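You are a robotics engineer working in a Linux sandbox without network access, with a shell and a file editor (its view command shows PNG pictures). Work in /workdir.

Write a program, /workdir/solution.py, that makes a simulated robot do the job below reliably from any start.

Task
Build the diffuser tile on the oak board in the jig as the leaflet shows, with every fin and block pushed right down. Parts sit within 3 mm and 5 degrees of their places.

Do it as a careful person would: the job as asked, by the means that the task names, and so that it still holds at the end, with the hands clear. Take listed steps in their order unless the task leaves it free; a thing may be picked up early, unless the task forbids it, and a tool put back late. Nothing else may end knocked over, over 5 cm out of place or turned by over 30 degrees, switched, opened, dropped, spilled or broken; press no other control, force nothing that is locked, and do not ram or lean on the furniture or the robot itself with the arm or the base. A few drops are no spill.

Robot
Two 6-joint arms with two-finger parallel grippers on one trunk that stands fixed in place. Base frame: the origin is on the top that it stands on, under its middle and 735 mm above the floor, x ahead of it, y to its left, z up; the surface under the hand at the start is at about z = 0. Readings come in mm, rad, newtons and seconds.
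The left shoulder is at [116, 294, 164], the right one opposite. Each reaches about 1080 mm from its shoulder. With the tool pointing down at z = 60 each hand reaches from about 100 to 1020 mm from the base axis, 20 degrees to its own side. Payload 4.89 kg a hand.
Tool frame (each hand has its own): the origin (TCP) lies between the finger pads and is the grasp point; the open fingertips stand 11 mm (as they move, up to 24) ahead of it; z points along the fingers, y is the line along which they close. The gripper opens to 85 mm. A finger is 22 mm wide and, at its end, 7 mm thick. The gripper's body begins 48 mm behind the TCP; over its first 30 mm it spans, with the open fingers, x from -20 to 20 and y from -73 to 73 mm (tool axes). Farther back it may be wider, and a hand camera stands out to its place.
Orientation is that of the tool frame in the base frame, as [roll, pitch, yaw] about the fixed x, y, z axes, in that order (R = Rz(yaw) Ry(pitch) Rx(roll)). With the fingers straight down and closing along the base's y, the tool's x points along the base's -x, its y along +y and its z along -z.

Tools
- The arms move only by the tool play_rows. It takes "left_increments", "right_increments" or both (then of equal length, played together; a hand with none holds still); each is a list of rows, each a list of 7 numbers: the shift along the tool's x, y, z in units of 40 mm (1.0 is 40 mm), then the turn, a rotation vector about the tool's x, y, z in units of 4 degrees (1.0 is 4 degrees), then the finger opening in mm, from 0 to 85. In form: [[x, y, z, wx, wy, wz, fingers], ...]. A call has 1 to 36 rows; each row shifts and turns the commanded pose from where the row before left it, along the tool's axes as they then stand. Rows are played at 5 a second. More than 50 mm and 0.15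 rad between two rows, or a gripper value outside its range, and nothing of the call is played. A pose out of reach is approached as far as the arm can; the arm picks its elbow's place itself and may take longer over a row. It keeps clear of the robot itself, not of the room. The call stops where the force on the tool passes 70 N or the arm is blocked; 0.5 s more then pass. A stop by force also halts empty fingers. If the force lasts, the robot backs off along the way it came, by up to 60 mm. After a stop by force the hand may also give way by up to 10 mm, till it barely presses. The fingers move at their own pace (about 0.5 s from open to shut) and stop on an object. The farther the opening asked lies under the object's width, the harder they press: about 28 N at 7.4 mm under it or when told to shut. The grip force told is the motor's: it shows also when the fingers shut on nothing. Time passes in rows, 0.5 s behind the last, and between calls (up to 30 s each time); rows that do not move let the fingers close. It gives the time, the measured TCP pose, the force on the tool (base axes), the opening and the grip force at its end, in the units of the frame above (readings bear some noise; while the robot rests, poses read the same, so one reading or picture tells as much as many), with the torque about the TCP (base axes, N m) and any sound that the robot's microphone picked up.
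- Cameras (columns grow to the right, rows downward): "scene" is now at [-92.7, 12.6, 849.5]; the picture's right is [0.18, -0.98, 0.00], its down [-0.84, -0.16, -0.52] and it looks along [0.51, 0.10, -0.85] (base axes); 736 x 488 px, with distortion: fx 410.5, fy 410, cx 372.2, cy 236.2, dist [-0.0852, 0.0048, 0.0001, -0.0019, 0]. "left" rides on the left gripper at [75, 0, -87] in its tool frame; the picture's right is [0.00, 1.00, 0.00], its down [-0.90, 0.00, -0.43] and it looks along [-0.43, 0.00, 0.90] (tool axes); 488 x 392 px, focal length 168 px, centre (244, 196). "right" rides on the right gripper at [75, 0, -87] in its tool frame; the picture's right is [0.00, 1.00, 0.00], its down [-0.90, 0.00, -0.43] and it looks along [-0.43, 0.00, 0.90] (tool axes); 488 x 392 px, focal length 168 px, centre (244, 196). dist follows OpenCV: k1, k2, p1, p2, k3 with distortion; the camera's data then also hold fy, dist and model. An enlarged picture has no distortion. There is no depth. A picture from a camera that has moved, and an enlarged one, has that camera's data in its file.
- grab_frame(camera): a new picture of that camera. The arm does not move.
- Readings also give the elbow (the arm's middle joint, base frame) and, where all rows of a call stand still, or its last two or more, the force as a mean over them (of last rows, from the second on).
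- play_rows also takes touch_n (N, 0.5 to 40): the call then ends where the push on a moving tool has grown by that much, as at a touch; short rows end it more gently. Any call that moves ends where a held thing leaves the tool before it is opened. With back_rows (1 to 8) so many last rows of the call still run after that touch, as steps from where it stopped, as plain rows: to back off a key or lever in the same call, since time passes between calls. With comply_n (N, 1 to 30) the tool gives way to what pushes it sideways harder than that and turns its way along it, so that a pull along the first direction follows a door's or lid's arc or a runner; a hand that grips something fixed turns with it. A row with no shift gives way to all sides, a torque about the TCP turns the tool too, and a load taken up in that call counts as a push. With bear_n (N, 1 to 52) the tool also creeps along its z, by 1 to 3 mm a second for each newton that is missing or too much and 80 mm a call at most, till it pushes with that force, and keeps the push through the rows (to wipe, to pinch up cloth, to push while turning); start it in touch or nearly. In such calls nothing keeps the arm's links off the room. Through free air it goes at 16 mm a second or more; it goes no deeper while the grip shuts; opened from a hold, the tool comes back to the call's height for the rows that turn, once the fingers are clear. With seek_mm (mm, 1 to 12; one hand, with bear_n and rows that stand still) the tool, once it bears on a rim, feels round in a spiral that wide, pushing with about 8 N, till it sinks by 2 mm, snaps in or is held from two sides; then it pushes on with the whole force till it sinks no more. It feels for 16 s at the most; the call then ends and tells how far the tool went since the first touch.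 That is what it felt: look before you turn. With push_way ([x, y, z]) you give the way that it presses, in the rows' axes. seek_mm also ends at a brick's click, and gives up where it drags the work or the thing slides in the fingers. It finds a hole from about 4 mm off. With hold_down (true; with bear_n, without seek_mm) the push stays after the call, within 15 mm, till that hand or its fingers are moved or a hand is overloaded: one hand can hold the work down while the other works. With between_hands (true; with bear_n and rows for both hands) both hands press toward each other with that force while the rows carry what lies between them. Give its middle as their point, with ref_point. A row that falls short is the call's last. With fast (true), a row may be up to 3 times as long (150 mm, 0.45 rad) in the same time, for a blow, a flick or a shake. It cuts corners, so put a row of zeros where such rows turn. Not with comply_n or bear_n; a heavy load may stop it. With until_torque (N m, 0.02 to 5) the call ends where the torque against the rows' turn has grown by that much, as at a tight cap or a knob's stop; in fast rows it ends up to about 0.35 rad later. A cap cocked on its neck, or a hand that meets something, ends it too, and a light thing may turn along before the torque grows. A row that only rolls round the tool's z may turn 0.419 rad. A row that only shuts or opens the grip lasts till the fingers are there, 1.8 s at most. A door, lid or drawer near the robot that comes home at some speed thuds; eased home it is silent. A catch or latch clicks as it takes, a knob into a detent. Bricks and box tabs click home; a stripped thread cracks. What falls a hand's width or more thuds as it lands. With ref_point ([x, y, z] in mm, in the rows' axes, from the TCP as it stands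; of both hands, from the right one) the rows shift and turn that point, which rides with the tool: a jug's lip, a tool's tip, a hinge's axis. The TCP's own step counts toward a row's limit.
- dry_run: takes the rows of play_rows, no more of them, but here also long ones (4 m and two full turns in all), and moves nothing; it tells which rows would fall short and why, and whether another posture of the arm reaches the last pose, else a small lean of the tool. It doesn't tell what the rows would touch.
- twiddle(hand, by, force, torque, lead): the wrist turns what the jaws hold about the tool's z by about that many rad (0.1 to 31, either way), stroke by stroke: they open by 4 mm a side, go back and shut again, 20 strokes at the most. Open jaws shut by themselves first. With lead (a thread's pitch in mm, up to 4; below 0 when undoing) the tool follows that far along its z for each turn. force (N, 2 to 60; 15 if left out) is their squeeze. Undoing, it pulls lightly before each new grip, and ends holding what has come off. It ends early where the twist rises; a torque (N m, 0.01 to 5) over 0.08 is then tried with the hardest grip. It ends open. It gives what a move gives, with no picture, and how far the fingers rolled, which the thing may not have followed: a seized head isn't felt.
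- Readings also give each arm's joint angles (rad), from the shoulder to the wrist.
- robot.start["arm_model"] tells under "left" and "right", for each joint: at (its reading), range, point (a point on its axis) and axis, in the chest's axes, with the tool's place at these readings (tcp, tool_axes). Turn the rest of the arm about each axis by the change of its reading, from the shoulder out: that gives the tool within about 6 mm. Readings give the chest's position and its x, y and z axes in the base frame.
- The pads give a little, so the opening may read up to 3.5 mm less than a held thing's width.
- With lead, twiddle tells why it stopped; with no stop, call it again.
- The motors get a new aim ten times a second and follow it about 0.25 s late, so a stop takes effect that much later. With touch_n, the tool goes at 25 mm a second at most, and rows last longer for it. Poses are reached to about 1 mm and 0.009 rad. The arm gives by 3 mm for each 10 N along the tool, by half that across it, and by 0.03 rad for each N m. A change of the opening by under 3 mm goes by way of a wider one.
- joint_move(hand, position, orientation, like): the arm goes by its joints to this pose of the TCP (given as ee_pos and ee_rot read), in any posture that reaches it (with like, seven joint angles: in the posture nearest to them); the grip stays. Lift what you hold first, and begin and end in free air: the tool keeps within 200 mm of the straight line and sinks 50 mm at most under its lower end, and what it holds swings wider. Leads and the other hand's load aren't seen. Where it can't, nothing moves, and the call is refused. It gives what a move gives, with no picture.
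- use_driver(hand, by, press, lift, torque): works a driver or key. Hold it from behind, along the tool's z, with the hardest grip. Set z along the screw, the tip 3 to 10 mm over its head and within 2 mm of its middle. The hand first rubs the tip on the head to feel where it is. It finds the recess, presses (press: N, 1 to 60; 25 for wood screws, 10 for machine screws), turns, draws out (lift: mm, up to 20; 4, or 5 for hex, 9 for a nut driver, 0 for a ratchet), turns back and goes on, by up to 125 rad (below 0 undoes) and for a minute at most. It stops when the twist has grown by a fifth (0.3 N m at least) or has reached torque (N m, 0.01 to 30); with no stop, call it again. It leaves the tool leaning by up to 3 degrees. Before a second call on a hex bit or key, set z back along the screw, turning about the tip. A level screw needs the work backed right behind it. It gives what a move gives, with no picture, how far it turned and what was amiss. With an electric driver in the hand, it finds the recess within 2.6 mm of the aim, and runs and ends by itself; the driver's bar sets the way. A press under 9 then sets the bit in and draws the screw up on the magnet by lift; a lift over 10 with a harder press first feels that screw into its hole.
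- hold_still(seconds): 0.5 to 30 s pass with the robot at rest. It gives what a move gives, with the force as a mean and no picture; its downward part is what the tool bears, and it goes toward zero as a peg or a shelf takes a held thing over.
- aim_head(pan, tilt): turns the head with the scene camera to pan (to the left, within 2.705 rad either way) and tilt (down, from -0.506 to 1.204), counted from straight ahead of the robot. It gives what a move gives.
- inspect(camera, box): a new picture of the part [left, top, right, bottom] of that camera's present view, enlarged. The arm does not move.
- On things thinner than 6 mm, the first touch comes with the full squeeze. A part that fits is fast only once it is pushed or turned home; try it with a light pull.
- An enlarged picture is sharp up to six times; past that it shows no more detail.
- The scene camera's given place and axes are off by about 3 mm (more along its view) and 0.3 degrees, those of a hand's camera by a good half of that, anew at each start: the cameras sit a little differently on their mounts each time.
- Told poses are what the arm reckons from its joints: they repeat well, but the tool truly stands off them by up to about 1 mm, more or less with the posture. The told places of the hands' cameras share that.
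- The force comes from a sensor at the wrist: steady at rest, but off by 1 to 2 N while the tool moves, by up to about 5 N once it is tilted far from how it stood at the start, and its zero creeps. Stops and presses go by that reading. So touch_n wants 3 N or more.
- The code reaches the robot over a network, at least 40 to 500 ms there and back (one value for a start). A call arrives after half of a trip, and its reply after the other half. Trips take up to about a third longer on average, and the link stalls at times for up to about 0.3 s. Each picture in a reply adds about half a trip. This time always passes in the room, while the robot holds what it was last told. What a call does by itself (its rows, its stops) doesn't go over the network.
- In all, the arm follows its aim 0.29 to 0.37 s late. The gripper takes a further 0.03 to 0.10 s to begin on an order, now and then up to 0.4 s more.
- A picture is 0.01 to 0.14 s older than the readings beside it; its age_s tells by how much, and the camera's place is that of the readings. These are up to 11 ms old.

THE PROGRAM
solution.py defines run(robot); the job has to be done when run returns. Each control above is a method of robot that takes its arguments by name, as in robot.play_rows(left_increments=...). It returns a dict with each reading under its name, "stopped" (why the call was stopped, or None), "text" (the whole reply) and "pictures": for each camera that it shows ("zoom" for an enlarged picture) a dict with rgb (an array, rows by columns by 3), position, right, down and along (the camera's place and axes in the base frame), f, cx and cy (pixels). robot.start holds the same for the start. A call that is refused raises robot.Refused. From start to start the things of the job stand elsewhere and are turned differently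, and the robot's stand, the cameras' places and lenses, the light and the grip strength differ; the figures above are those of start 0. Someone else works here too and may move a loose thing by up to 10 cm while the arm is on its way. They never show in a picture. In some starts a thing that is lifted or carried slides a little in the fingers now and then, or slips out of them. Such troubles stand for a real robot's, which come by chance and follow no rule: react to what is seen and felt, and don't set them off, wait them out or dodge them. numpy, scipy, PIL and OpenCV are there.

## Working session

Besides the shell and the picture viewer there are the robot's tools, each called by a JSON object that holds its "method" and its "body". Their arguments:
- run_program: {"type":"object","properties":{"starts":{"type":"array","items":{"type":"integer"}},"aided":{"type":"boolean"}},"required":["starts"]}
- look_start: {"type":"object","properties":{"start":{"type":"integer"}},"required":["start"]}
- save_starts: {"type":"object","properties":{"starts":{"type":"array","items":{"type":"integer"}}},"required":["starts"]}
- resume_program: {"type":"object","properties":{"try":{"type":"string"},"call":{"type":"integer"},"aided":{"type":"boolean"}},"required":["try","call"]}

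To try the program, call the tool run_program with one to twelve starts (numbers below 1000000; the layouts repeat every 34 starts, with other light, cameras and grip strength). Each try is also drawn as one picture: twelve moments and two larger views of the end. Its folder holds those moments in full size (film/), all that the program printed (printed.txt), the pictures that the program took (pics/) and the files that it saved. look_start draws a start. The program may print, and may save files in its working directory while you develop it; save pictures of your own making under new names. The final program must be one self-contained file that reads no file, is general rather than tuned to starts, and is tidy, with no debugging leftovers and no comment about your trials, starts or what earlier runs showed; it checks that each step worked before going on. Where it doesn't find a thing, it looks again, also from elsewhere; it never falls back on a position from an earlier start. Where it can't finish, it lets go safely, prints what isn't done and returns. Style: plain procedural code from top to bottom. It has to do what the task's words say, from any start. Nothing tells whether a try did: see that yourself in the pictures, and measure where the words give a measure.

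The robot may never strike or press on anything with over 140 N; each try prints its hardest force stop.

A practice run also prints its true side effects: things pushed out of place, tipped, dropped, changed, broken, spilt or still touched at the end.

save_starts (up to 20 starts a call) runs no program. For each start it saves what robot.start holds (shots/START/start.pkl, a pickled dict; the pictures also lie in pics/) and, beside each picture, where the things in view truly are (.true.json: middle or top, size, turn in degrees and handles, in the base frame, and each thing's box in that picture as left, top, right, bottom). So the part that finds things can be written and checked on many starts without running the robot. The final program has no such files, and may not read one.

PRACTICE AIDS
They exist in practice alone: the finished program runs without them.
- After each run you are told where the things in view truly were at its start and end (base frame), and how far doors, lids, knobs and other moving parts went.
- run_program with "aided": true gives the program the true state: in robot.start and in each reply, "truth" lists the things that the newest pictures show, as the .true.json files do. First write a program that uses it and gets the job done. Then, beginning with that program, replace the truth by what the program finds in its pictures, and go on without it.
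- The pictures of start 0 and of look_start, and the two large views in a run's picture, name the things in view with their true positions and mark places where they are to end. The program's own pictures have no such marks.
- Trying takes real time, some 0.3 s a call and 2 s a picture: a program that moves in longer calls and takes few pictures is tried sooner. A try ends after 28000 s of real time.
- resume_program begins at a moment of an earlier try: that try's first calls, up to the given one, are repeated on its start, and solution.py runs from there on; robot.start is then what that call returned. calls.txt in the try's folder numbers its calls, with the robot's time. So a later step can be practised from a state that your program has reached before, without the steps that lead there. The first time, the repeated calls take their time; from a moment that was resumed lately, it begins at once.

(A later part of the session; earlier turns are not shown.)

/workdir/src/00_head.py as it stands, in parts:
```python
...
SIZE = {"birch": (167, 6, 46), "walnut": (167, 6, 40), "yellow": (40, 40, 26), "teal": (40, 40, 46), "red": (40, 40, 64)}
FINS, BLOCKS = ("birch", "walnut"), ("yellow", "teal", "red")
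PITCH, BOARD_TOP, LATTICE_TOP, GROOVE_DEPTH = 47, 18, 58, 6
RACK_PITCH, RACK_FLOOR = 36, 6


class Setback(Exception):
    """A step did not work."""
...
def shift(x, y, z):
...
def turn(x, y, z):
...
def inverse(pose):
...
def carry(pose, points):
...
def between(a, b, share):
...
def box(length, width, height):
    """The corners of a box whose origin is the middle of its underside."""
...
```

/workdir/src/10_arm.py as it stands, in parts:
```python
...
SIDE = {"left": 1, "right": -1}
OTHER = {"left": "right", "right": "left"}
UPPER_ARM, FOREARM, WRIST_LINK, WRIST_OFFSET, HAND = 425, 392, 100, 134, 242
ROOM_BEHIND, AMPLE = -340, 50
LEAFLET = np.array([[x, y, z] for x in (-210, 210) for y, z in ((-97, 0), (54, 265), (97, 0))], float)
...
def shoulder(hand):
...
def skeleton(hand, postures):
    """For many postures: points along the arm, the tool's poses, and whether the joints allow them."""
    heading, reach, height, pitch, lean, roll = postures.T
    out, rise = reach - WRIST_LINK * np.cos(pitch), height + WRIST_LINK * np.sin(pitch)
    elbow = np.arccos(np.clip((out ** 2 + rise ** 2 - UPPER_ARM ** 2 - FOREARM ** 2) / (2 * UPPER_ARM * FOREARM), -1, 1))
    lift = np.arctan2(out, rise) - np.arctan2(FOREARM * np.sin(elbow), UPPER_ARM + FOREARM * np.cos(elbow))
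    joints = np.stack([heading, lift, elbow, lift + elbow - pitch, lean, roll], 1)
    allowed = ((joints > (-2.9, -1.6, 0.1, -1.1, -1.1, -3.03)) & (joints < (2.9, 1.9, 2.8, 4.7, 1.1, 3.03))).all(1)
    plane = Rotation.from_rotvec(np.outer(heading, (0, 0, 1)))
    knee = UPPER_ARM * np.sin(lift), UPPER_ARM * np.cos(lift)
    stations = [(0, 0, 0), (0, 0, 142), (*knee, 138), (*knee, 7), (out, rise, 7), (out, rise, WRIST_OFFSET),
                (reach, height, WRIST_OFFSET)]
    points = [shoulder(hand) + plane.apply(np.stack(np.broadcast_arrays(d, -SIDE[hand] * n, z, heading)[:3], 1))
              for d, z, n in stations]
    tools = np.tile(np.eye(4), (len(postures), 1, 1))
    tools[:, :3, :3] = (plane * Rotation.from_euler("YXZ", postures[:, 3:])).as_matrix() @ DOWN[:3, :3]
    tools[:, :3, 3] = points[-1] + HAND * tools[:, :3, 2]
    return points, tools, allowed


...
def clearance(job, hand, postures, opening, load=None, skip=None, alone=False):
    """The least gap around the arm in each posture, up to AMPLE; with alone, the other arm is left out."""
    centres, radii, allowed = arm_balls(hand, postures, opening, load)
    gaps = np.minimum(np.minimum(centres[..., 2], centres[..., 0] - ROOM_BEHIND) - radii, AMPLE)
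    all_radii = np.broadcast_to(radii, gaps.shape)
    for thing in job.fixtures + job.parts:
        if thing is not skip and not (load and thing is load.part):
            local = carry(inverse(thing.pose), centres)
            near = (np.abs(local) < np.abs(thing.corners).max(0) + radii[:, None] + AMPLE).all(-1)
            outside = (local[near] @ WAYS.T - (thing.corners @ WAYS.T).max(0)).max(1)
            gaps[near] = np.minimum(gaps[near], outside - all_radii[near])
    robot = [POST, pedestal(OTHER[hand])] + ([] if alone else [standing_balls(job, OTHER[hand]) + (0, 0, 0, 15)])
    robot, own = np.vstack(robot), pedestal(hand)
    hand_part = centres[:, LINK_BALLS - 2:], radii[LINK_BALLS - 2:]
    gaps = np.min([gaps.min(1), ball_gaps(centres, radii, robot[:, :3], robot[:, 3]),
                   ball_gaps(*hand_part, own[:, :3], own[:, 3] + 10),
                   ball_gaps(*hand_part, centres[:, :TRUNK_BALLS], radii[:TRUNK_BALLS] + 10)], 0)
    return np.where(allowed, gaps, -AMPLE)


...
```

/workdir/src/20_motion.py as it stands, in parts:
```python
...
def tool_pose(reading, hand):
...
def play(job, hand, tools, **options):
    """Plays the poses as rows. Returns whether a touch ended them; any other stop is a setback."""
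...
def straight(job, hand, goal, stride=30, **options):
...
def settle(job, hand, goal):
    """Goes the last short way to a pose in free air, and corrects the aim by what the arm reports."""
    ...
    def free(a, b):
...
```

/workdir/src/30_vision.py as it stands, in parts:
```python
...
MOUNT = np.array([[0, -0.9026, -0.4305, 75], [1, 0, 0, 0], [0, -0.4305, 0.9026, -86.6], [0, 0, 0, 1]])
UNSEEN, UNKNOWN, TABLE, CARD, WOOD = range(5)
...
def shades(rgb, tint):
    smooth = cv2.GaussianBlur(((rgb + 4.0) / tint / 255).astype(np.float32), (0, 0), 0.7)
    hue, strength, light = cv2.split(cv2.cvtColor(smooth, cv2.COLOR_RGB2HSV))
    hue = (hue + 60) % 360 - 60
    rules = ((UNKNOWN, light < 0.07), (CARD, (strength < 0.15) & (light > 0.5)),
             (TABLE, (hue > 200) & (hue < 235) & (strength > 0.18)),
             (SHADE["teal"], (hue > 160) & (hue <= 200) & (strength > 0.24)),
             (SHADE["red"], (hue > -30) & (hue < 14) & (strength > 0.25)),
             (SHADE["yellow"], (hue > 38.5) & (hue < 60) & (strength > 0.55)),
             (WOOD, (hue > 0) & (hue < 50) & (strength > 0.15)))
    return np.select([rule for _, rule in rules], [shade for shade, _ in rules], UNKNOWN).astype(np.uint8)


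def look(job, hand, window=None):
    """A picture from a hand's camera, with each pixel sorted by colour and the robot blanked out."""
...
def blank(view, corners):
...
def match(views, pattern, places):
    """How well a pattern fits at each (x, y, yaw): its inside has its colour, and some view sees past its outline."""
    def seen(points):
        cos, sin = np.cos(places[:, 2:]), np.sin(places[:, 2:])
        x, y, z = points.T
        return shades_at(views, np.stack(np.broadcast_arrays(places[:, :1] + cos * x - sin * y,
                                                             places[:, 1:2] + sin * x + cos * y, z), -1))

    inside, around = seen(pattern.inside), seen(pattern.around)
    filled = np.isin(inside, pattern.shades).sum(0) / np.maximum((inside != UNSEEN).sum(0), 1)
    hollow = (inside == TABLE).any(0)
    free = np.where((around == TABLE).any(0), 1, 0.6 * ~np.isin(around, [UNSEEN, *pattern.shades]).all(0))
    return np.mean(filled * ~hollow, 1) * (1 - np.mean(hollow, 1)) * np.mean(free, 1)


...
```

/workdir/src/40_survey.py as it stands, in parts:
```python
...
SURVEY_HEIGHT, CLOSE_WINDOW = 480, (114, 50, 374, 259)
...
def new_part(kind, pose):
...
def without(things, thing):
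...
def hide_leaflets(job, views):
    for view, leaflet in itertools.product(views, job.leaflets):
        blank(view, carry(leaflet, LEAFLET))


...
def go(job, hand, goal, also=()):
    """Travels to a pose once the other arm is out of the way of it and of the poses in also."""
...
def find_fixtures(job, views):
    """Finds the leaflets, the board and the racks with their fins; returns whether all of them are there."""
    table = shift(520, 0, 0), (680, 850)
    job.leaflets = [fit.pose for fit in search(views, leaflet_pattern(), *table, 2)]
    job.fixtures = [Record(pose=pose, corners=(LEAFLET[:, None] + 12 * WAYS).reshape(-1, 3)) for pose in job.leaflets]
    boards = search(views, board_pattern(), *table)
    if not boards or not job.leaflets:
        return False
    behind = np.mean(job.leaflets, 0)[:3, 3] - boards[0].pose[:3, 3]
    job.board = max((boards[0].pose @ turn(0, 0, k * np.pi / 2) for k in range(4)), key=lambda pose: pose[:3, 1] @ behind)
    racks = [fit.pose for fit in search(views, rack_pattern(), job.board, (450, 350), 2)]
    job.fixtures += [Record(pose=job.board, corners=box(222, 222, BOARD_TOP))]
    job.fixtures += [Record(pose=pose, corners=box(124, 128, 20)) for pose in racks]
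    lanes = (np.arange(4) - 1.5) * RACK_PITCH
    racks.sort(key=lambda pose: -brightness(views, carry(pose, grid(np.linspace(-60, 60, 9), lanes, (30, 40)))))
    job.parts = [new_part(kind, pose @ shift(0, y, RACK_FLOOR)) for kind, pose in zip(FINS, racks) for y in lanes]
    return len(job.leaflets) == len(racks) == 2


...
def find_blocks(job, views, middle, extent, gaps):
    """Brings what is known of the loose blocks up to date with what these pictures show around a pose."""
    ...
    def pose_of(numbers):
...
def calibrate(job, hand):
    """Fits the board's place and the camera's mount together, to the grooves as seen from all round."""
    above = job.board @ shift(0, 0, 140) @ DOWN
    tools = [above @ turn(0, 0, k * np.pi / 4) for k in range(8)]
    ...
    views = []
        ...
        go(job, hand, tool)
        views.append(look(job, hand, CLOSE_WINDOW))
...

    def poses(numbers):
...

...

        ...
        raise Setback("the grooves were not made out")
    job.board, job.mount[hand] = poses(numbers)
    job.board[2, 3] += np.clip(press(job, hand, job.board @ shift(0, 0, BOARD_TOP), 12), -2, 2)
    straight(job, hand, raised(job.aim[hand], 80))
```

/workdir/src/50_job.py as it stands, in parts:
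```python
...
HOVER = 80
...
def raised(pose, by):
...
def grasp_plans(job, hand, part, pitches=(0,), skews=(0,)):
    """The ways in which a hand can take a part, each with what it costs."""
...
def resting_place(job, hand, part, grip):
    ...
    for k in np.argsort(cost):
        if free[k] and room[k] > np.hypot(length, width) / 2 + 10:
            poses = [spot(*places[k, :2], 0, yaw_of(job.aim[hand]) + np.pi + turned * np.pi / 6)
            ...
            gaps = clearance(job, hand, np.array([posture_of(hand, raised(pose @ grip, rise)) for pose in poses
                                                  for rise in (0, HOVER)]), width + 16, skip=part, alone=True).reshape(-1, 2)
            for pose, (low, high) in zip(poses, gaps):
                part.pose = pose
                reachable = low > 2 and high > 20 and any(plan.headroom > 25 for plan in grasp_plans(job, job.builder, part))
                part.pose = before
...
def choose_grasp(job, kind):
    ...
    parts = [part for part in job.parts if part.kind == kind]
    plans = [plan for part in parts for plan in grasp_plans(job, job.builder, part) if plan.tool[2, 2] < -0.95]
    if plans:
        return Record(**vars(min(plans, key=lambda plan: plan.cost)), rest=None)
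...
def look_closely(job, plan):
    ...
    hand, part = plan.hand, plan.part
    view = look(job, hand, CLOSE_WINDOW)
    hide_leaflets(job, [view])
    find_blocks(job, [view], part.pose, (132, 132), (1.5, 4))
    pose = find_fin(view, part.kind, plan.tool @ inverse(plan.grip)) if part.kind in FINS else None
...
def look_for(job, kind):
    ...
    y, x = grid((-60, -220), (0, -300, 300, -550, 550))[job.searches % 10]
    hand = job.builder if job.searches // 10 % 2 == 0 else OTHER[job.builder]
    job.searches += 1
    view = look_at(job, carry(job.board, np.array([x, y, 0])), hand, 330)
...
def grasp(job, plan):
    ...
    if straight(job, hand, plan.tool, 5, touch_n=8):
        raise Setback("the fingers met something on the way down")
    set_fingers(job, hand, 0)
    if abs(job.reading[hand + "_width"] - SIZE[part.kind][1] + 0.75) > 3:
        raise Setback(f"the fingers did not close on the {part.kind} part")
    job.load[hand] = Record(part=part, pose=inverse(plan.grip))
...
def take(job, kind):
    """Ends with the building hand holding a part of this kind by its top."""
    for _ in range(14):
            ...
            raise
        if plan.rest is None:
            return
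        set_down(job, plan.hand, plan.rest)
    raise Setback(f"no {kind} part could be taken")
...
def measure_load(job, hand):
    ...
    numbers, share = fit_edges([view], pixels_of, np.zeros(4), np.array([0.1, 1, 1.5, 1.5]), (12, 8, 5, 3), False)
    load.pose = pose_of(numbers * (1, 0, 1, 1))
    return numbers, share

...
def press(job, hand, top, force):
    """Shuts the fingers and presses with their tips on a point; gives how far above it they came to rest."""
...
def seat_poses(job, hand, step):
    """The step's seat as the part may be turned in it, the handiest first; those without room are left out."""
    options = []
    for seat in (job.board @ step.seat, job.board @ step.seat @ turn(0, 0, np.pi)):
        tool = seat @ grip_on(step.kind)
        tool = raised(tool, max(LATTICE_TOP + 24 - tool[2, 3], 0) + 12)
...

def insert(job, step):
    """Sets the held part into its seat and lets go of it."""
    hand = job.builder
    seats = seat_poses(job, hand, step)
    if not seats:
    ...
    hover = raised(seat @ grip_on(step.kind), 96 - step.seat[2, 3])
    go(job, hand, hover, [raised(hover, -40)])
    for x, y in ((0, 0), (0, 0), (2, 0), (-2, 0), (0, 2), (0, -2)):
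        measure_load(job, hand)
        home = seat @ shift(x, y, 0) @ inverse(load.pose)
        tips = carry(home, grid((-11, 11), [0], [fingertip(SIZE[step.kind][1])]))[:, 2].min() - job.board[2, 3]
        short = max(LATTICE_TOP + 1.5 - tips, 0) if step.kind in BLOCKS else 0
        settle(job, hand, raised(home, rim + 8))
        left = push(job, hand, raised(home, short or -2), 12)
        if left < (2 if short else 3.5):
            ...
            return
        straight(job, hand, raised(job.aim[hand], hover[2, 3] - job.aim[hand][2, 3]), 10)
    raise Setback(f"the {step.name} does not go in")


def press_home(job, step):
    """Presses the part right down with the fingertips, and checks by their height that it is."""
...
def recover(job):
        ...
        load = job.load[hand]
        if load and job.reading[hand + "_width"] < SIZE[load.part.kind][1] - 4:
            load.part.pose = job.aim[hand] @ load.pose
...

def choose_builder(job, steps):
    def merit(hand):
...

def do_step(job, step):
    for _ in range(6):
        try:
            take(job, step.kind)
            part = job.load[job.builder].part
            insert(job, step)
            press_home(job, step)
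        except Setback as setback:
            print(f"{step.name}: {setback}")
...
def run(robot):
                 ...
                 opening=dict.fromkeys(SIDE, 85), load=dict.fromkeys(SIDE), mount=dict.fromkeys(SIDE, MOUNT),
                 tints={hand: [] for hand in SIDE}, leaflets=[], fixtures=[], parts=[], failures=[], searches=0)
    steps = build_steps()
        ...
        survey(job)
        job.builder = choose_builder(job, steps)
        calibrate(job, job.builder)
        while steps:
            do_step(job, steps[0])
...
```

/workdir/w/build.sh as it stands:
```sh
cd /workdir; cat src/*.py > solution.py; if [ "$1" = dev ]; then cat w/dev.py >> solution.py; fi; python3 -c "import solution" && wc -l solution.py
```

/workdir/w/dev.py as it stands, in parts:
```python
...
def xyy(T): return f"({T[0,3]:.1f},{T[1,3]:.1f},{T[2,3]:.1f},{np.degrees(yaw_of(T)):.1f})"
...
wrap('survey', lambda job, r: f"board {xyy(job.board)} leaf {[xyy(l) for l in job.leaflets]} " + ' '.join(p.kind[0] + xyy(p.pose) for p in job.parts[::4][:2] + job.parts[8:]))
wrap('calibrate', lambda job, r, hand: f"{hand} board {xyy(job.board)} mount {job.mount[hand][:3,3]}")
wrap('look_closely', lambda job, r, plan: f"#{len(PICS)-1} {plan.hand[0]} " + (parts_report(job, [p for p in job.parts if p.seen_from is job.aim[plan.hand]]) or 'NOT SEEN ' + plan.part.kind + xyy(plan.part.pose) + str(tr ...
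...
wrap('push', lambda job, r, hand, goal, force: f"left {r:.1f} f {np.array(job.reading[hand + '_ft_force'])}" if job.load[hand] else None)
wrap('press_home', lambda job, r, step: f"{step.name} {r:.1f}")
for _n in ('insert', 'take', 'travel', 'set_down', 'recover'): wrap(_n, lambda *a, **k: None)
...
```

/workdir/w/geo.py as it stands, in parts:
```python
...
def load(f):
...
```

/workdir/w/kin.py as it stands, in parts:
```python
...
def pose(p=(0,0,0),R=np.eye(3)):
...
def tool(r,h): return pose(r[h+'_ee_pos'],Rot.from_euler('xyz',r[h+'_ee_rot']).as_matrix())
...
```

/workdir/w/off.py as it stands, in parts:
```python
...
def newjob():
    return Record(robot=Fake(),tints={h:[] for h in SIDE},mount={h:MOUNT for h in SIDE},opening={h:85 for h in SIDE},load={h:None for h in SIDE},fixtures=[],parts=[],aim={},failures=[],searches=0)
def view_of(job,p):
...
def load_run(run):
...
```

View /workdir/w/o.png

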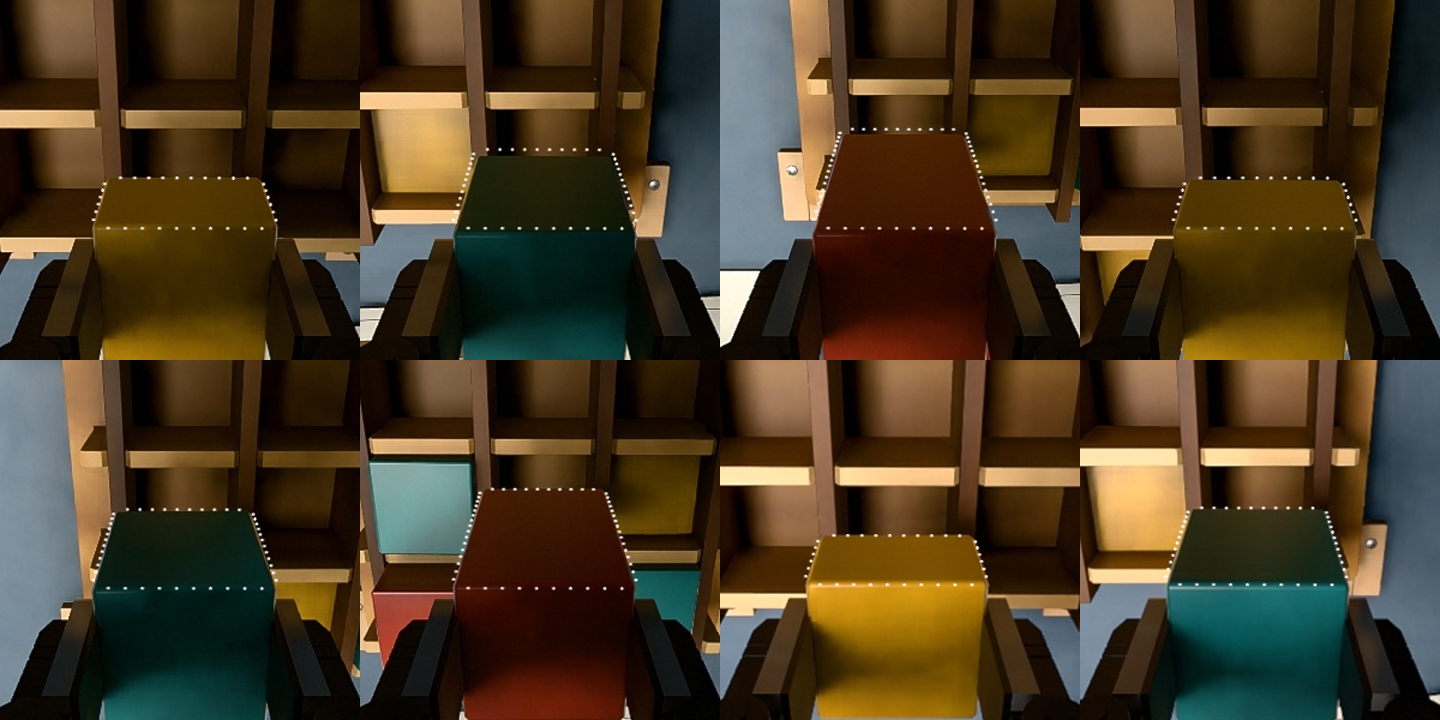

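```bash
cd /workdir
cat > w/ed.py <<'E'
import sys
def rep(f,old,new,cnt=1):
    p='/workdir/'+(f if '/' in f else 'src/'+f); s=open(p).read()
    assert s.count(old)>=1,('missing',f,old[:60])
    assert cnt==0 or s.count(old)==cnt,('count',s.count(old),old[:60])
    open(p,'w').write(s.replace(old,new))
def cut(f,a,b,new):
    p='/workdir/'+(f if '/' in f else 'src/'+f); s=open(p).read()
    i=s.index(a); j=s.index(b,i+1) if b else len(s)
    open(p,'w').write(s[:i]+new+s[j:])
E
cd w && python3 - <<'E'
from ed import *
rep('10_arm.py','ROOM_BEHIND, AMPLE = -340, 50','AMPLE = 50')
rep('10_arm.py','(2.9, 1.9, 2.8, 4.7','(2.9, 1.9, 2.72, 4.7')
rep('10_arm.py','centres[..., 0] - ROOM_BEHIND','centres[..., 0] + job.room_behind')
rep('30_vision.py','(hue > -30) & (hue < 14)','(hue < 14)')
rep('30_vision.py','hue = (hue + 60) % 360 - 60','hue = (hue + 75) % 360 - 75')
rep('30_vision.py','''    return np.mean(filled * ~hollow, 1) * (1 - np.mean(hollow, 1)) * np.mean(free, 1)''',
'''    in_view = [np.maximum((shown != UNSEEN).any(0).mean(1), 0.7) for shown in (inside, around)]
    return np.mean(filled * ~hollow, 1) / in_view[0] * (1 - np.mean(hollow, 1)) * np.mean(free, 1) / in_view[1]''')
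rep('40_survey.py','''    job.fixtures += [Record(pose=job.board, corners=box(222, 222, BOARD_TOP))]
''','''    job.fixtures += [Record(pose=job.board, corners=box(222, 222, BOARD_TOP)),
                     Record(pose=job.board @ shift(DOOR - 200, 0, -100), corners=box(400, 4000, 2000))]
    job.room_behind = ROOM_BEHIND
''')
rep('00_head.py','''RACK_PITCH, RACK_FLOOR = 36, 6
''','''RACK_PITCH, RACK_FLOOR = 36, 6
# The room: a door stands just beyond the table's left end, at this x of the board; elsewhere an elbow may overhang it.
DOOR, TABLE_BEHIND, ROOM_BEHIND = -672, 190, 340
''')
rep('40_survey.py','''        blank(view, carry(leaflet, LEAFLET))''','''        blank(view, carry(leaflet, np.minimum(LEAFLET, (999, 54, 999))))''')
rep('40_survey.py','''    job.board, job.mount[hand] = poses(numbers)
    job.board[2, 3] += np.clip(press(job, hand, job.board @ shift(0, 0, BOARD_TOP), 12), -2, 2)
''','''    board, job.mount[hand] = poses(numbers)
    job.boards[hand] = raised(board, np.clip(press(job, hand, board @ shift(0, 0, BOARD_TOP), 12), -2, 2))
''')
J='50_job.py'
rep(J,'''any(plan.headroom > 25 for plan in grasp_plans(job, job.builder, part))''','''any(plan.headroom > 25 for builder in job.builders
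                                                          for plan in grasp_plans(job, builder, part))''')
rep(J,'''    plans = [plan for part in parts for plan in grasp_plans(job, job.builder, part) if plan.tool[2, 2] < -0.95]
''','''    plans = [plan for part in parts for hand in job.builders for plan in grasp_plans(job, hand, part) if plan.tool[2, 2] < -0.95]
''')
rep(J,'''    view = look(job, hand, CLOSE_WINDOW)
    hide_leaflets(job, [view])
    find_blocks(job, [view], part.pose''','''    _, below, ahead = carry(inverse(job.aim[hand] @ MOUNT), part.pose[:3, 3])
    view = look(job, hand, np.add(CLOSE_WINDOW, np.array([0, 1, 0, 1]) * (50 if below > 0.1 * ahead else 0)).tolist())
    hide_leaflets(job, [view])
    find_blocks(job, [view], part.pose''')
rep(J,'''    hand = job.builder if job.searches // 10 % 2 == 0 else OTHER[job.builder]''','''    hand = job.builders[0] if job.searches // 10 % 2 == 0 else OTHER[job.builders[0]]''')
rep(J,'''        raise Setback("the fingers met something on the way down")
''','''        raise Setback("the fingers met something on the way down")
    if np.abs(tool_pose(job.reading, hand) - plan.tool)[:3, 3].max() > 3:
        raise Setback(f"the arm does not get down to the {part.kind} part")
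''')
rep(J,'''    """Ends with the building hand holding a part of this kind by its top."""''','''    """Gives the hand that then holds a part of this kind by its top."""''')
rep(J,'''        if plan.rest is None:
            return
''','''        if plan.rest is None:
            return plan.hand
''')
rep(J,'''    for seat in (job.board @ step.seat, job.board @ step.seat @ turn(0, 0, np.pi)):
''','''    for half_turns in (0, 1):
        seat = job.boards.get(hand, job.board) @ step.seat @ turn(0, 0, half_turns * np.pi)
''')
rep(J,'''def insert(job, step):
    """Sets the held part into its seat and lets go of it."""
    hand = job.builder
''','''def insert(job, hand, step):
    """Sets the held part into its seat and lets go of it."""
''')
rep(J,'''[:, 2].min() - job.board[2, 3]''','''[:, 2].min() - job.boards[hand][2, 3]''')
rep(J,'''def press_home(job, step):''','''def press_home(job, hand, step):''')
rep(J,'''    hand = job.builder
    top = job.board @ step.seat''','''    top = job.boards[hand] @ step.seat''')
cut(J,'def choose_builder','def do_step','''def choose_builders(job, steps):
    """The hand that gets to most of the work, and the other one too if there is a fin or a seat that only it gets to."""
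    seats = {hand: np.array([bool(seat_poses(job, hand, step)) for step in steps]) for hand in SIDE}
    parts = {hand: np.array([bool(grasp_plans(job, hand, part)) for part in job.parts]) for hand in SIDE}
    fins = np.array([part.kind in FINS for part in job.parts])
    first = max(SIDE, key=lambda hand: 10 * seats[hand].sum() + parts[hand] @ (1 + 2 * fins)
                - np.linalg.norm(job.board[:3, 3] - shoulder(hand)) / 1000)
    second = OTHER[first]
    return [second, first] if (seats[second] > seats[first]).any() or (parts[second] > parts[first])[fins].any() else [first]


''')
rep(J,'''    for _ in range(6):
        try:
            take(job, step.kind)
            part = job.load[job.builder].part
            insert(job, step)
            press_home(job, step)
''','''    job.builders = [hand for hand in job.boards if seat_poses(job, hand, step)] or list(job.boards)
    for _ in range(6):
        try:
            hand = take(job, step.kind)
            part = job.load[hand].part
            insert(job, hand, step)
            press_home(job, hand, step)
''')
rep(J,'''        job.builder = choose_builder(job, steps)
        calibrate(job, job.builder)
''','''        for hand in choose_builders(job, steps):
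            calibrate(job, hand)
''')
rep(J,'''failures=[], searches=0)''','''failures=[], searches=0,
                 boards={}, room_behind=TABLE_BEHIND)''')
rep(J,'''    load.pose = pose_of(numbers * (1, 0, 1, 1))
''','')
rep(J,'''    go(job, hand, hover, [raised(hover, -40)])
''','''    hover = hover @ shift(40 * (step.kind in FINS), 0, 0)
    go(job, hand, hover, [raised(hover, -40)])
''')
rep(J,'''        settle(job, hand, raised(home, rim + 8))
''','''        play(job, hand, [between(job.aim[hand], raised(home, 96 - step.seat[2, 3]), 0.5), raised(home, 96 - step.seat[2, 3])])
        settle(job, hand, raised(home, rim + 8))
''')
rep(J,'''        straight(job, hand, raised(job.aim[hand], hover[2, 3] - job.aim[hand][2, 3]), 10)
''','''        straight(job, hand, raised(job.aim[hand], hover[2, 3] - job.aim[hand][2, 3]), 10)
        straight(job, hand, hover)
''')
rep(J,'''        if load and job.reading[hand + "_width"] < SIZE''','''        job.opening[hand] = job.opening[hand] or (20 if job.reading[hand + "_width"] < 2 else 0)
        if load and job.reading[hand + "_width"] < SIZE''')
rep('w/dev.py','''f"{hand} board {xyy(job.board)}''','''f"{hand} board {xyy(job.boards[hand])}''')
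rep('w/dev.py','''lambda job, r, step: f"{step.name}''','''lambda job, r, hand, step: f"{step.name}''')
rep('w/off.py','failures=[],searches=0','failures=[],searches=0,boards={},room_behind=TABLE_BEHIND')
E
cat t6.py; cat t5.py
```

```text
from off import *
import json
class Kin:
    Refused=KeyError
    def __init__(s,r): s.r=dict(r); s.T={h:tool_pose(r,h) for h in SIDE}; s.rows=0
    def play_rows(s,**kw):
        for h in SIDE:
            for row in kw.get(h+'_increments',[]):
                row=np.array(row); assert np.linalg.norm(row[:3])*40<=50 and np.radians(np.linalg.norm(row[3:6])*4)<=0.15,row
                s.T[h]=s.T[h]@shift(*row[:3]*40)@turn(*np.radians(row[3:6]*4)); s.rows+=1
                assert skeleton(h,posture_of(h,s.T[h])[None])[2][0],('joint',h,posture_of(h,s.T[h]))
                s.r[h+'_width']=row[6] if row[6]>0 else s.w
            s.r[h+'_ee_pos']=s.T[h][:3,3].copy(); s.r[h+'_ee_rot']=Rotation.from_matrix(s.T[h][:3,:3]).as_euler('xyz')
        s.r['stopped']=None
        return dict(s.r)
def look_closely(job,plan): plan.part.seen_from=job.aim[plan.hand]
def measure_load(job,hand): pass
def look_for(job,kind): raise Setback('no plan for '+kind+str([p.pose[:2,3].round() for p in job.parts if p.kind==kind]))
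def press_home(job,step): straight(job,job.builder,raised(job.aim[job.builder],130-job.aim[job.builder][2,3]))
_g=grasp
def grasp(job,plan):
    if plan.rest is not None: print('   relay',plan.hand,plan.part.kind,plan.tool[:3,3].round(),'tilt',round(np.degrees(np.arccos(min(1,-plan.tool[2,2])))),'gap',round(plan.gap),'->',plan.rest[:2,3].round())
    _g(job,plan)
import off
for f in (look_closely,measure_load,look_for,press_home,grasp): setattr(off,f.__name__,f)
def simulate(job):
    steps=build_steps(); t0=time.time()
    job.builder=choose_builder(job,steps); print(' builder',job.builder,[sum(bool(seat_poses(job,h,st)) for st in steps) for h in SIDE])
    try:
        for st in steps:
            job.robot.w=SIZE[st.kind][1]; take(job,st.kind); part=job.load[job.builder].part; insert(job,st); press_home(job,st)
            job.parts=without(job.parts,part); job.fixtures.append(new_part(st.kind,job.board@st.seat))
    except Setback as e: print('   FAIL',st.name,e,{h:posture_of(h,job.aim[h]).round(2) for h in SIDE})
    print('  rows',job.robot.rows,round(time.time()-t0,1))
if __name__=='__main__':
  for s in (34,37,38,43,55,59,61):
    P=[p for p in pickle.load(open(f'../runs/011_start{s}/pics.pkl','rb')) if p['hand']!='scene']
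    job=newjob(); V=[view_of(job,p) for p in P]
    print(s,find_fixtures(job,V),[(p.kind,p.pose[:2,3].round()) for p in job.parts[::4]],round(np.degrees(yaw_of(job.board))))
    hide_leaflets(job,V); job.views=V; find_blocks(job,V,job.board,(780,480),(4,7))
    job.robot=Kin(job.reading); simulate(job)
from off import *
ims=[]
MID,EXT=shift(520,0,0),(680,850)
f=lambda fits:[(float(round(q.score,2)),*np.round(q.pose[:2,3]).astype(int).tolist(),round(np.degrees(yaw_of(q.pose)))) for q in fits]
for s in (34,37,38,43,55,59,61):
    P=[p for p in pickle.load(open(f'../runs/011_start{s}/pics.pkl','rb')) if p['hand']!='scene']
    job=newjob(); V=[view_of(job,p) for p in P]; TR=truths(P)
    t0=time.time()
    L=search(V,leaflet_pattern(),MID,EXT,3); t1=time.time()
    print(s,'leaf',f(L),round(t1-t0,1))
    for v in V:
        for q in L[:2]: blank(v,carry(q.pose,LEAFLET))
    B=search(V,board_pattern(),MID,EXT,3); print('  board',f(B),'racks',f(search(V,rack_pattern(),B[0].pose,(400,400),4)))
    o=[]
    for k in BLOCKS:
        o.append(k)
        for q in search(V,block_pattern(k,SIZE[k],(4,7)),MID,EXT,4):
            T=q.pose
            t=min([t for t in TR if k in t['name']],key=lambda t:np.hypot(*(t['centre'][:2]-T[:2,3])))
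            o.append((float(round(q.score,2)),round(np.hypot(*(t['centre'][:2]-T[:2,3]))),round((np.degrees(yaw_of(T))-t['yaw']+45)%90-45)))
    print('  ',*o,round(time.time()-t0,1))
    for k in (0,5) if s in (34,59,61) else ():
        im=V[k].rgb[:,:,::-1].copy()
        for q in L[:2]:
            u=project(V[k],carry(q.pose,LEAFLET)).astype(int)
            for a,b in ((0,1),(1,2),(0,2),(3,4),(4,5),(3,5),(0,3),(1,4),(2,5)): cv2.line(im,tuple(u[a]),tuple(u[b]),(0,0,255),1)
        ims.append((s,im))
sheet(ims,'a.png',3,488)
```

```bash
cd /workdir/w && python3 - <<'E'
from ed import *
T='w/t6.py'
rep(T,"def press_home(job,step): straight(job,job.builder,raised(job.aim[job.builder],130-job.aim[job.builder][2,3]))","def press_home(job,hand,step): straight(job,hand,raised(job.aim[hand],130-job.aim[hand][2,3]))")
cut(T,"    job.builder=choose_builder","    except Setback","""    hands=choose_builders(job,steps); job.boards={h:job.board for h in hands}; print(' builders',hands,[sum(bool(seat_poses(job,h,st)) for st in steps) for h in SIDE]); used=''
    try:
        for st in steps:
            job.builders=[hand for hand in job.boards if seat_poses(job, hand, st)] or list(job.boards)
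            job.robot.w=SIZE[st.kind][1]; h=take(job,st.kind); part=job.load[h].part; insert(job,h,st); press_home(job,h,st); used+=h[0]
            job.parts=without(job.parts,part); job.fixtures.append(new_part(st.kind,job.board@st.seat))
""")
rep(T,"print('  rows',","print('  rows',used,")
cut(T,"  for s in (34,","    job=newjob()","""  for s in sys.argv[1:]:
    if s.startswith('011'): P=[p for p in pickle.load(open(f'../runs/{s}/pics.pkl','rb')) if p['hand']!='scene']
    else: P=list(itertools.takewhile(lambda p:not p['window'],load_run(s)))
""")
E
(python3 t6.py 013_start93 011_start59 013_start71 > a.txt 2>&1 &) ; python3 t5.py; sleep 45; cat a.txt
```

```text
34 leaf [(0.79, 834, -140, 178), (0.62, 190, -160, -1)] 1.7
  board [(1.0, 532, 76, 0)] racks [(1.0, 750, 128, 155), (0.86, 335, 208, 98)]
   yellow (0.91, 4, 9) (0.9, 701, -14) (0.8, 4, 10) teal (0.84, 3, 5) (0.84, 2, -2) (0.75, 5, 5) red (0.98, 1, 5) (0.81, 4, -15) (0.74, 3, -15) (0.42, 489, 9) 7.8
37 leaf [(0.75, 580, 293, -82), (0.71, 567, -301, 90), (0.29, -12, 9, -90)] 2.4
  board [(0.99, 327, 31, 0)] racks [(0.96, 324, 264, 70), (0.83, 277, -179, 19)]
   yellow (0.82, 0, -16) (0.8, 2, 7) (0.79, 1, 0) teal (0.74, 6, 5) (0.56, 2, -1) (0.45, 6, -13) (0.27, 528, -21) red (0.78, 2, 3) (0.71, 3, -3) (0.7, 4, 8) (0.53, 472, -4) 8.6
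38 leaf [(0.9, 579, 243, -77), (0.67, 564, -298, 91), (0.38, 774, -582, -18)] 2.0
  board [(1.0, 328, 33, 0)] racks [(0.88, 248, 253, 98), (0.81, 306, -174, 171)]
   yellow (0.78, 3, 4) (0.53, 872, 32) (0.52, 1, 8) teal (0.86, 5, 17) (0.77, 1, 1) (0.65, 3, -1) red (0.93, 2, 5) (0.79, 3, 6) (0.74, 5, -7) (0.55, 466, -24) 7.9
43 leaf [(0.88, 571, 307, -79), (0.73, 570, -301, 90)] 1.6
  board [(1.0, 326, 29, 90)] racks [(0.98, 309, 227, 98), (0.79, 301, -175, 170)]
   yellow (0.89, 3, -5) (0.81, 675, 27) (0.51, 6, 25) teal (0.85, 3, 14) (0.66, 2, -5) (0.65, 3, -9) red (0.85, 5, 4) (0.84, 6, -18) (0.83, 1, 1) (0.52, 477, 13) 7.2
55 leaf [(0.83, 568, 387, -92), (0.8, 564, -204, 90)] 2.0
  board [(1.0, 326, 131, 0)] racks [(1.0, 237, 345, 85), (0.83, 226, -80, 173)]
   yellow (0.73, 1, -3) (0.73, 802, 5) (0.68, 1, 0) (0.42, 1355, 27) teal (0.7, 5, 21) (0.67, 6, 34) (0.61, 3, 38) red (0.97, 2, -4) (0.8, 1, -10) (0.77, 2, -9) (0.42, 472, 2) 8.0
59 leaf [(0.69, 804, 64, 178), (0.62, 314, 50, -5)] 1.8
  board [(1.0, 469, -173, 0)] racks [(1.0, 246, -188, 164), (0.8, 668, -292, 101)]
   yellow (0.54, 767, -11) (0.29, 10, 27) teal (0.73, 2, -1) (0.71, 1, -8) (0.59, 4, 3) (0.47, 794, 17) red (0.89, 3, -6) (0.75, 3, 7) (0.42, 464, -18) (0.41, 528, -16) 8.1
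61 leaf [(0.73, 666, -170, -178), (0.69, 194, -167, 0), (0.26, 1104, 648, -155)] 2.1
  board [(1.0, 530, 74, 90)] racks [(1.0, 788, 144, 14), (0.95, 316, 168, 84)]
   yellow (0.87, 768, -1) (0.86, 2, 5) (0.86, 1, 8) (0.35, 894, -9) teal (0.9, 3, 1) (0.88, 7, -8) (0.72, 5, -2) red (0.83, 2, -1) (0.76, 3, -7) (0.7, 3, -16) (0.42, 442, -35) 7.9
013_start93 True [('birch', array([ 265., -138.])), ('walnut', array([ 718., -271.]))] 1
 builders ['left', 'right'] [17, 17]
   FAIL yellow block of the middle row no plan for yellow[] {'left': array([ -0.7, 698.6, 208. ,   0. ,   0. ,  -0.9]), 'right': array([  1.4, 280. , 716. ,   0. ,   0. ,   0. ])}
  rows llllrrrrlrl 874 2.5
011_start59 True [('birch', array([ 261., -136.])), ('walnut', array([ 721., -272.]))] 0
 builders ['left', 'right'] [17, 17]
   FAIL yellow block of the middle row no plan for yellow[] {'left': array([ -0.8, 280. , 716. ,   0. ,   0. ,  -0. ]), 'right': array([  0.3, 525.7, 208. ,   0. ,   0. ,   1.2])}
  rows llllrrrrrrr 778 2.0
013_start71 True [('birch', array([374., 249.])), ('walnut', array([ 299., -226.]))] -90
 builders ['left'] [17, 17]
   relay right yellow [152. 284.  35.] tilt 0 gap 19 -> [116. 118.]
   relay left yellow [298. 450.  35.] tilt 15 gap 17 -> [121. 149.]
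   relay left red [216. 473.  73.] tilt 15 gap 19 -> [119. 152.]
Traceback (most recent call last):
  File "/workdir/w/t6.py", line 43, in <module>
    job.robot=Kin(job.reading); simulate(job)
                                ~~~~~~~~^^^^^
  File "/workdir/w/t6.py", line 32, in simulate
    job.robot.w=SIZE[st.kind][1]; h=take(job,st.kind); part=job.load[h].part; insert(job,h,st); press_home(job,h,st); used+=h[0]
                                    ~~~~^^^^^^^^^^^^^
  File "src", line 894, in take
  File "src", line 867, in set_down
  File "src", line 229, in straight
  File "src", line 215, in play
  File "/workdir/w/t6.py", line 11, in play_rows
    assert skeleton(h,posture_of(h,s.T[h])[None])[2][0],('joint',h,posture_of(h,s.T[h]))
           ~~~~~~~~~~~~~~~~~~~~~~~~~~~~~~~~~~~~~~~~~^^^
AssertionError: ('joint', 'left', array([ -0.6, 199.2, 139.3,   0. ,  -0.3,  -1.7]))
```

```bash
cd /workdir/w && python3 - <<'E'
from ed import *
rep('50_job.py',"for rise in (0, HOVER)]), width + 16, skip=part, alone=True).reshape(-1, 2)","for rise in (0, HOVER)]), width + 16, skip=part, alone=True).reshape(-1, 2)")
rep('50_job.py',"""        if free[k] and room[k] > np.hypot(length, width) / 2 + 10:""","""        away = min(np.linalg.norm(places[k, :2] - shoulder(side)[:2]) for side in SIDE)
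        if free[k] and away > 300 and room[k] > np.hypot(length, width) / 2 + 10:""")
E
python3 t6.py 013_start71 011_start38 011_start43 011_start55; cd ..; sh w/build.sh dev
```

```text
013_start71 True [('birch', array([374., 249.])), ('walnut', array([ 299., -226.]))] -90
 builders ['left'] [17, 17]
   relay right yellow [152. 284.  35.] tilt 0 gap 19 -> [116. 118.]
   relay left yellow [298. 450.  35.] tilt 15 gap 17 -> [121. 119.]
   relay left red [216. 473.  73.] tilt 15 gap 19 -> [120. 122.]
  rows lllllllllllllllll 1509 11.4
011_start38 True [('birch', array([301., 260.])), ('walnut', array([ 314., -121.]))] -90
 builders ['right'] [17, 17]
   relay left red [305. 496.  74.] tilt 0 gap 44 -> [387. 243.]
   relay left yellow [ 198. -446.   36.] tilt 0 gap 19 -> [ 117. -118.]
   relay left teal [ 153. -295.   56.] tilt 0 gap 34 -> [117. -58.]
   relay right red [ 286. -399.   73.] tilt 15 gap 19 -> [119. -93.]
  rows rrrrrrrrrrrrrrrrr 1697 13.7
011_start43 True [('birch', array([363., 235.])), ('walnut', array([ 321., -124.]))] -90
 builders ['right'] [17, 17]
   relay left yellow [ 191. -401.   36.] tilt 0 gap 18 -> [117. -92.]
   relay left teal [ 107. -225.   55.] tilt 0 gap 39 -> [116. -62.]
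  rows rrrrrrrrrrrrrrrrr 1507 7.2
011_start55 True [('birch', array([290., 341.])), ('walnut', array([233., -27.]))] -90
 builders ['right'] [17, 17]
   relay left yellow [413. 508.  36.] tilt 0 gap 19 -> [386. 311.]
   relay left yellow [327. 473.  35.] tilt 15 gap 17 -> [391. 314.]
   relay left yellow [ 226. -327.   36.] tilt 0 gap 10 -> [ 357. -169.]
   relay left teal [ 179. -213.   56.] tilt 0 gap 39 -> [116.  70.]
  rows rrrrrrrrrrrrrrrrr 1698 17.2
1136 solution.py
```

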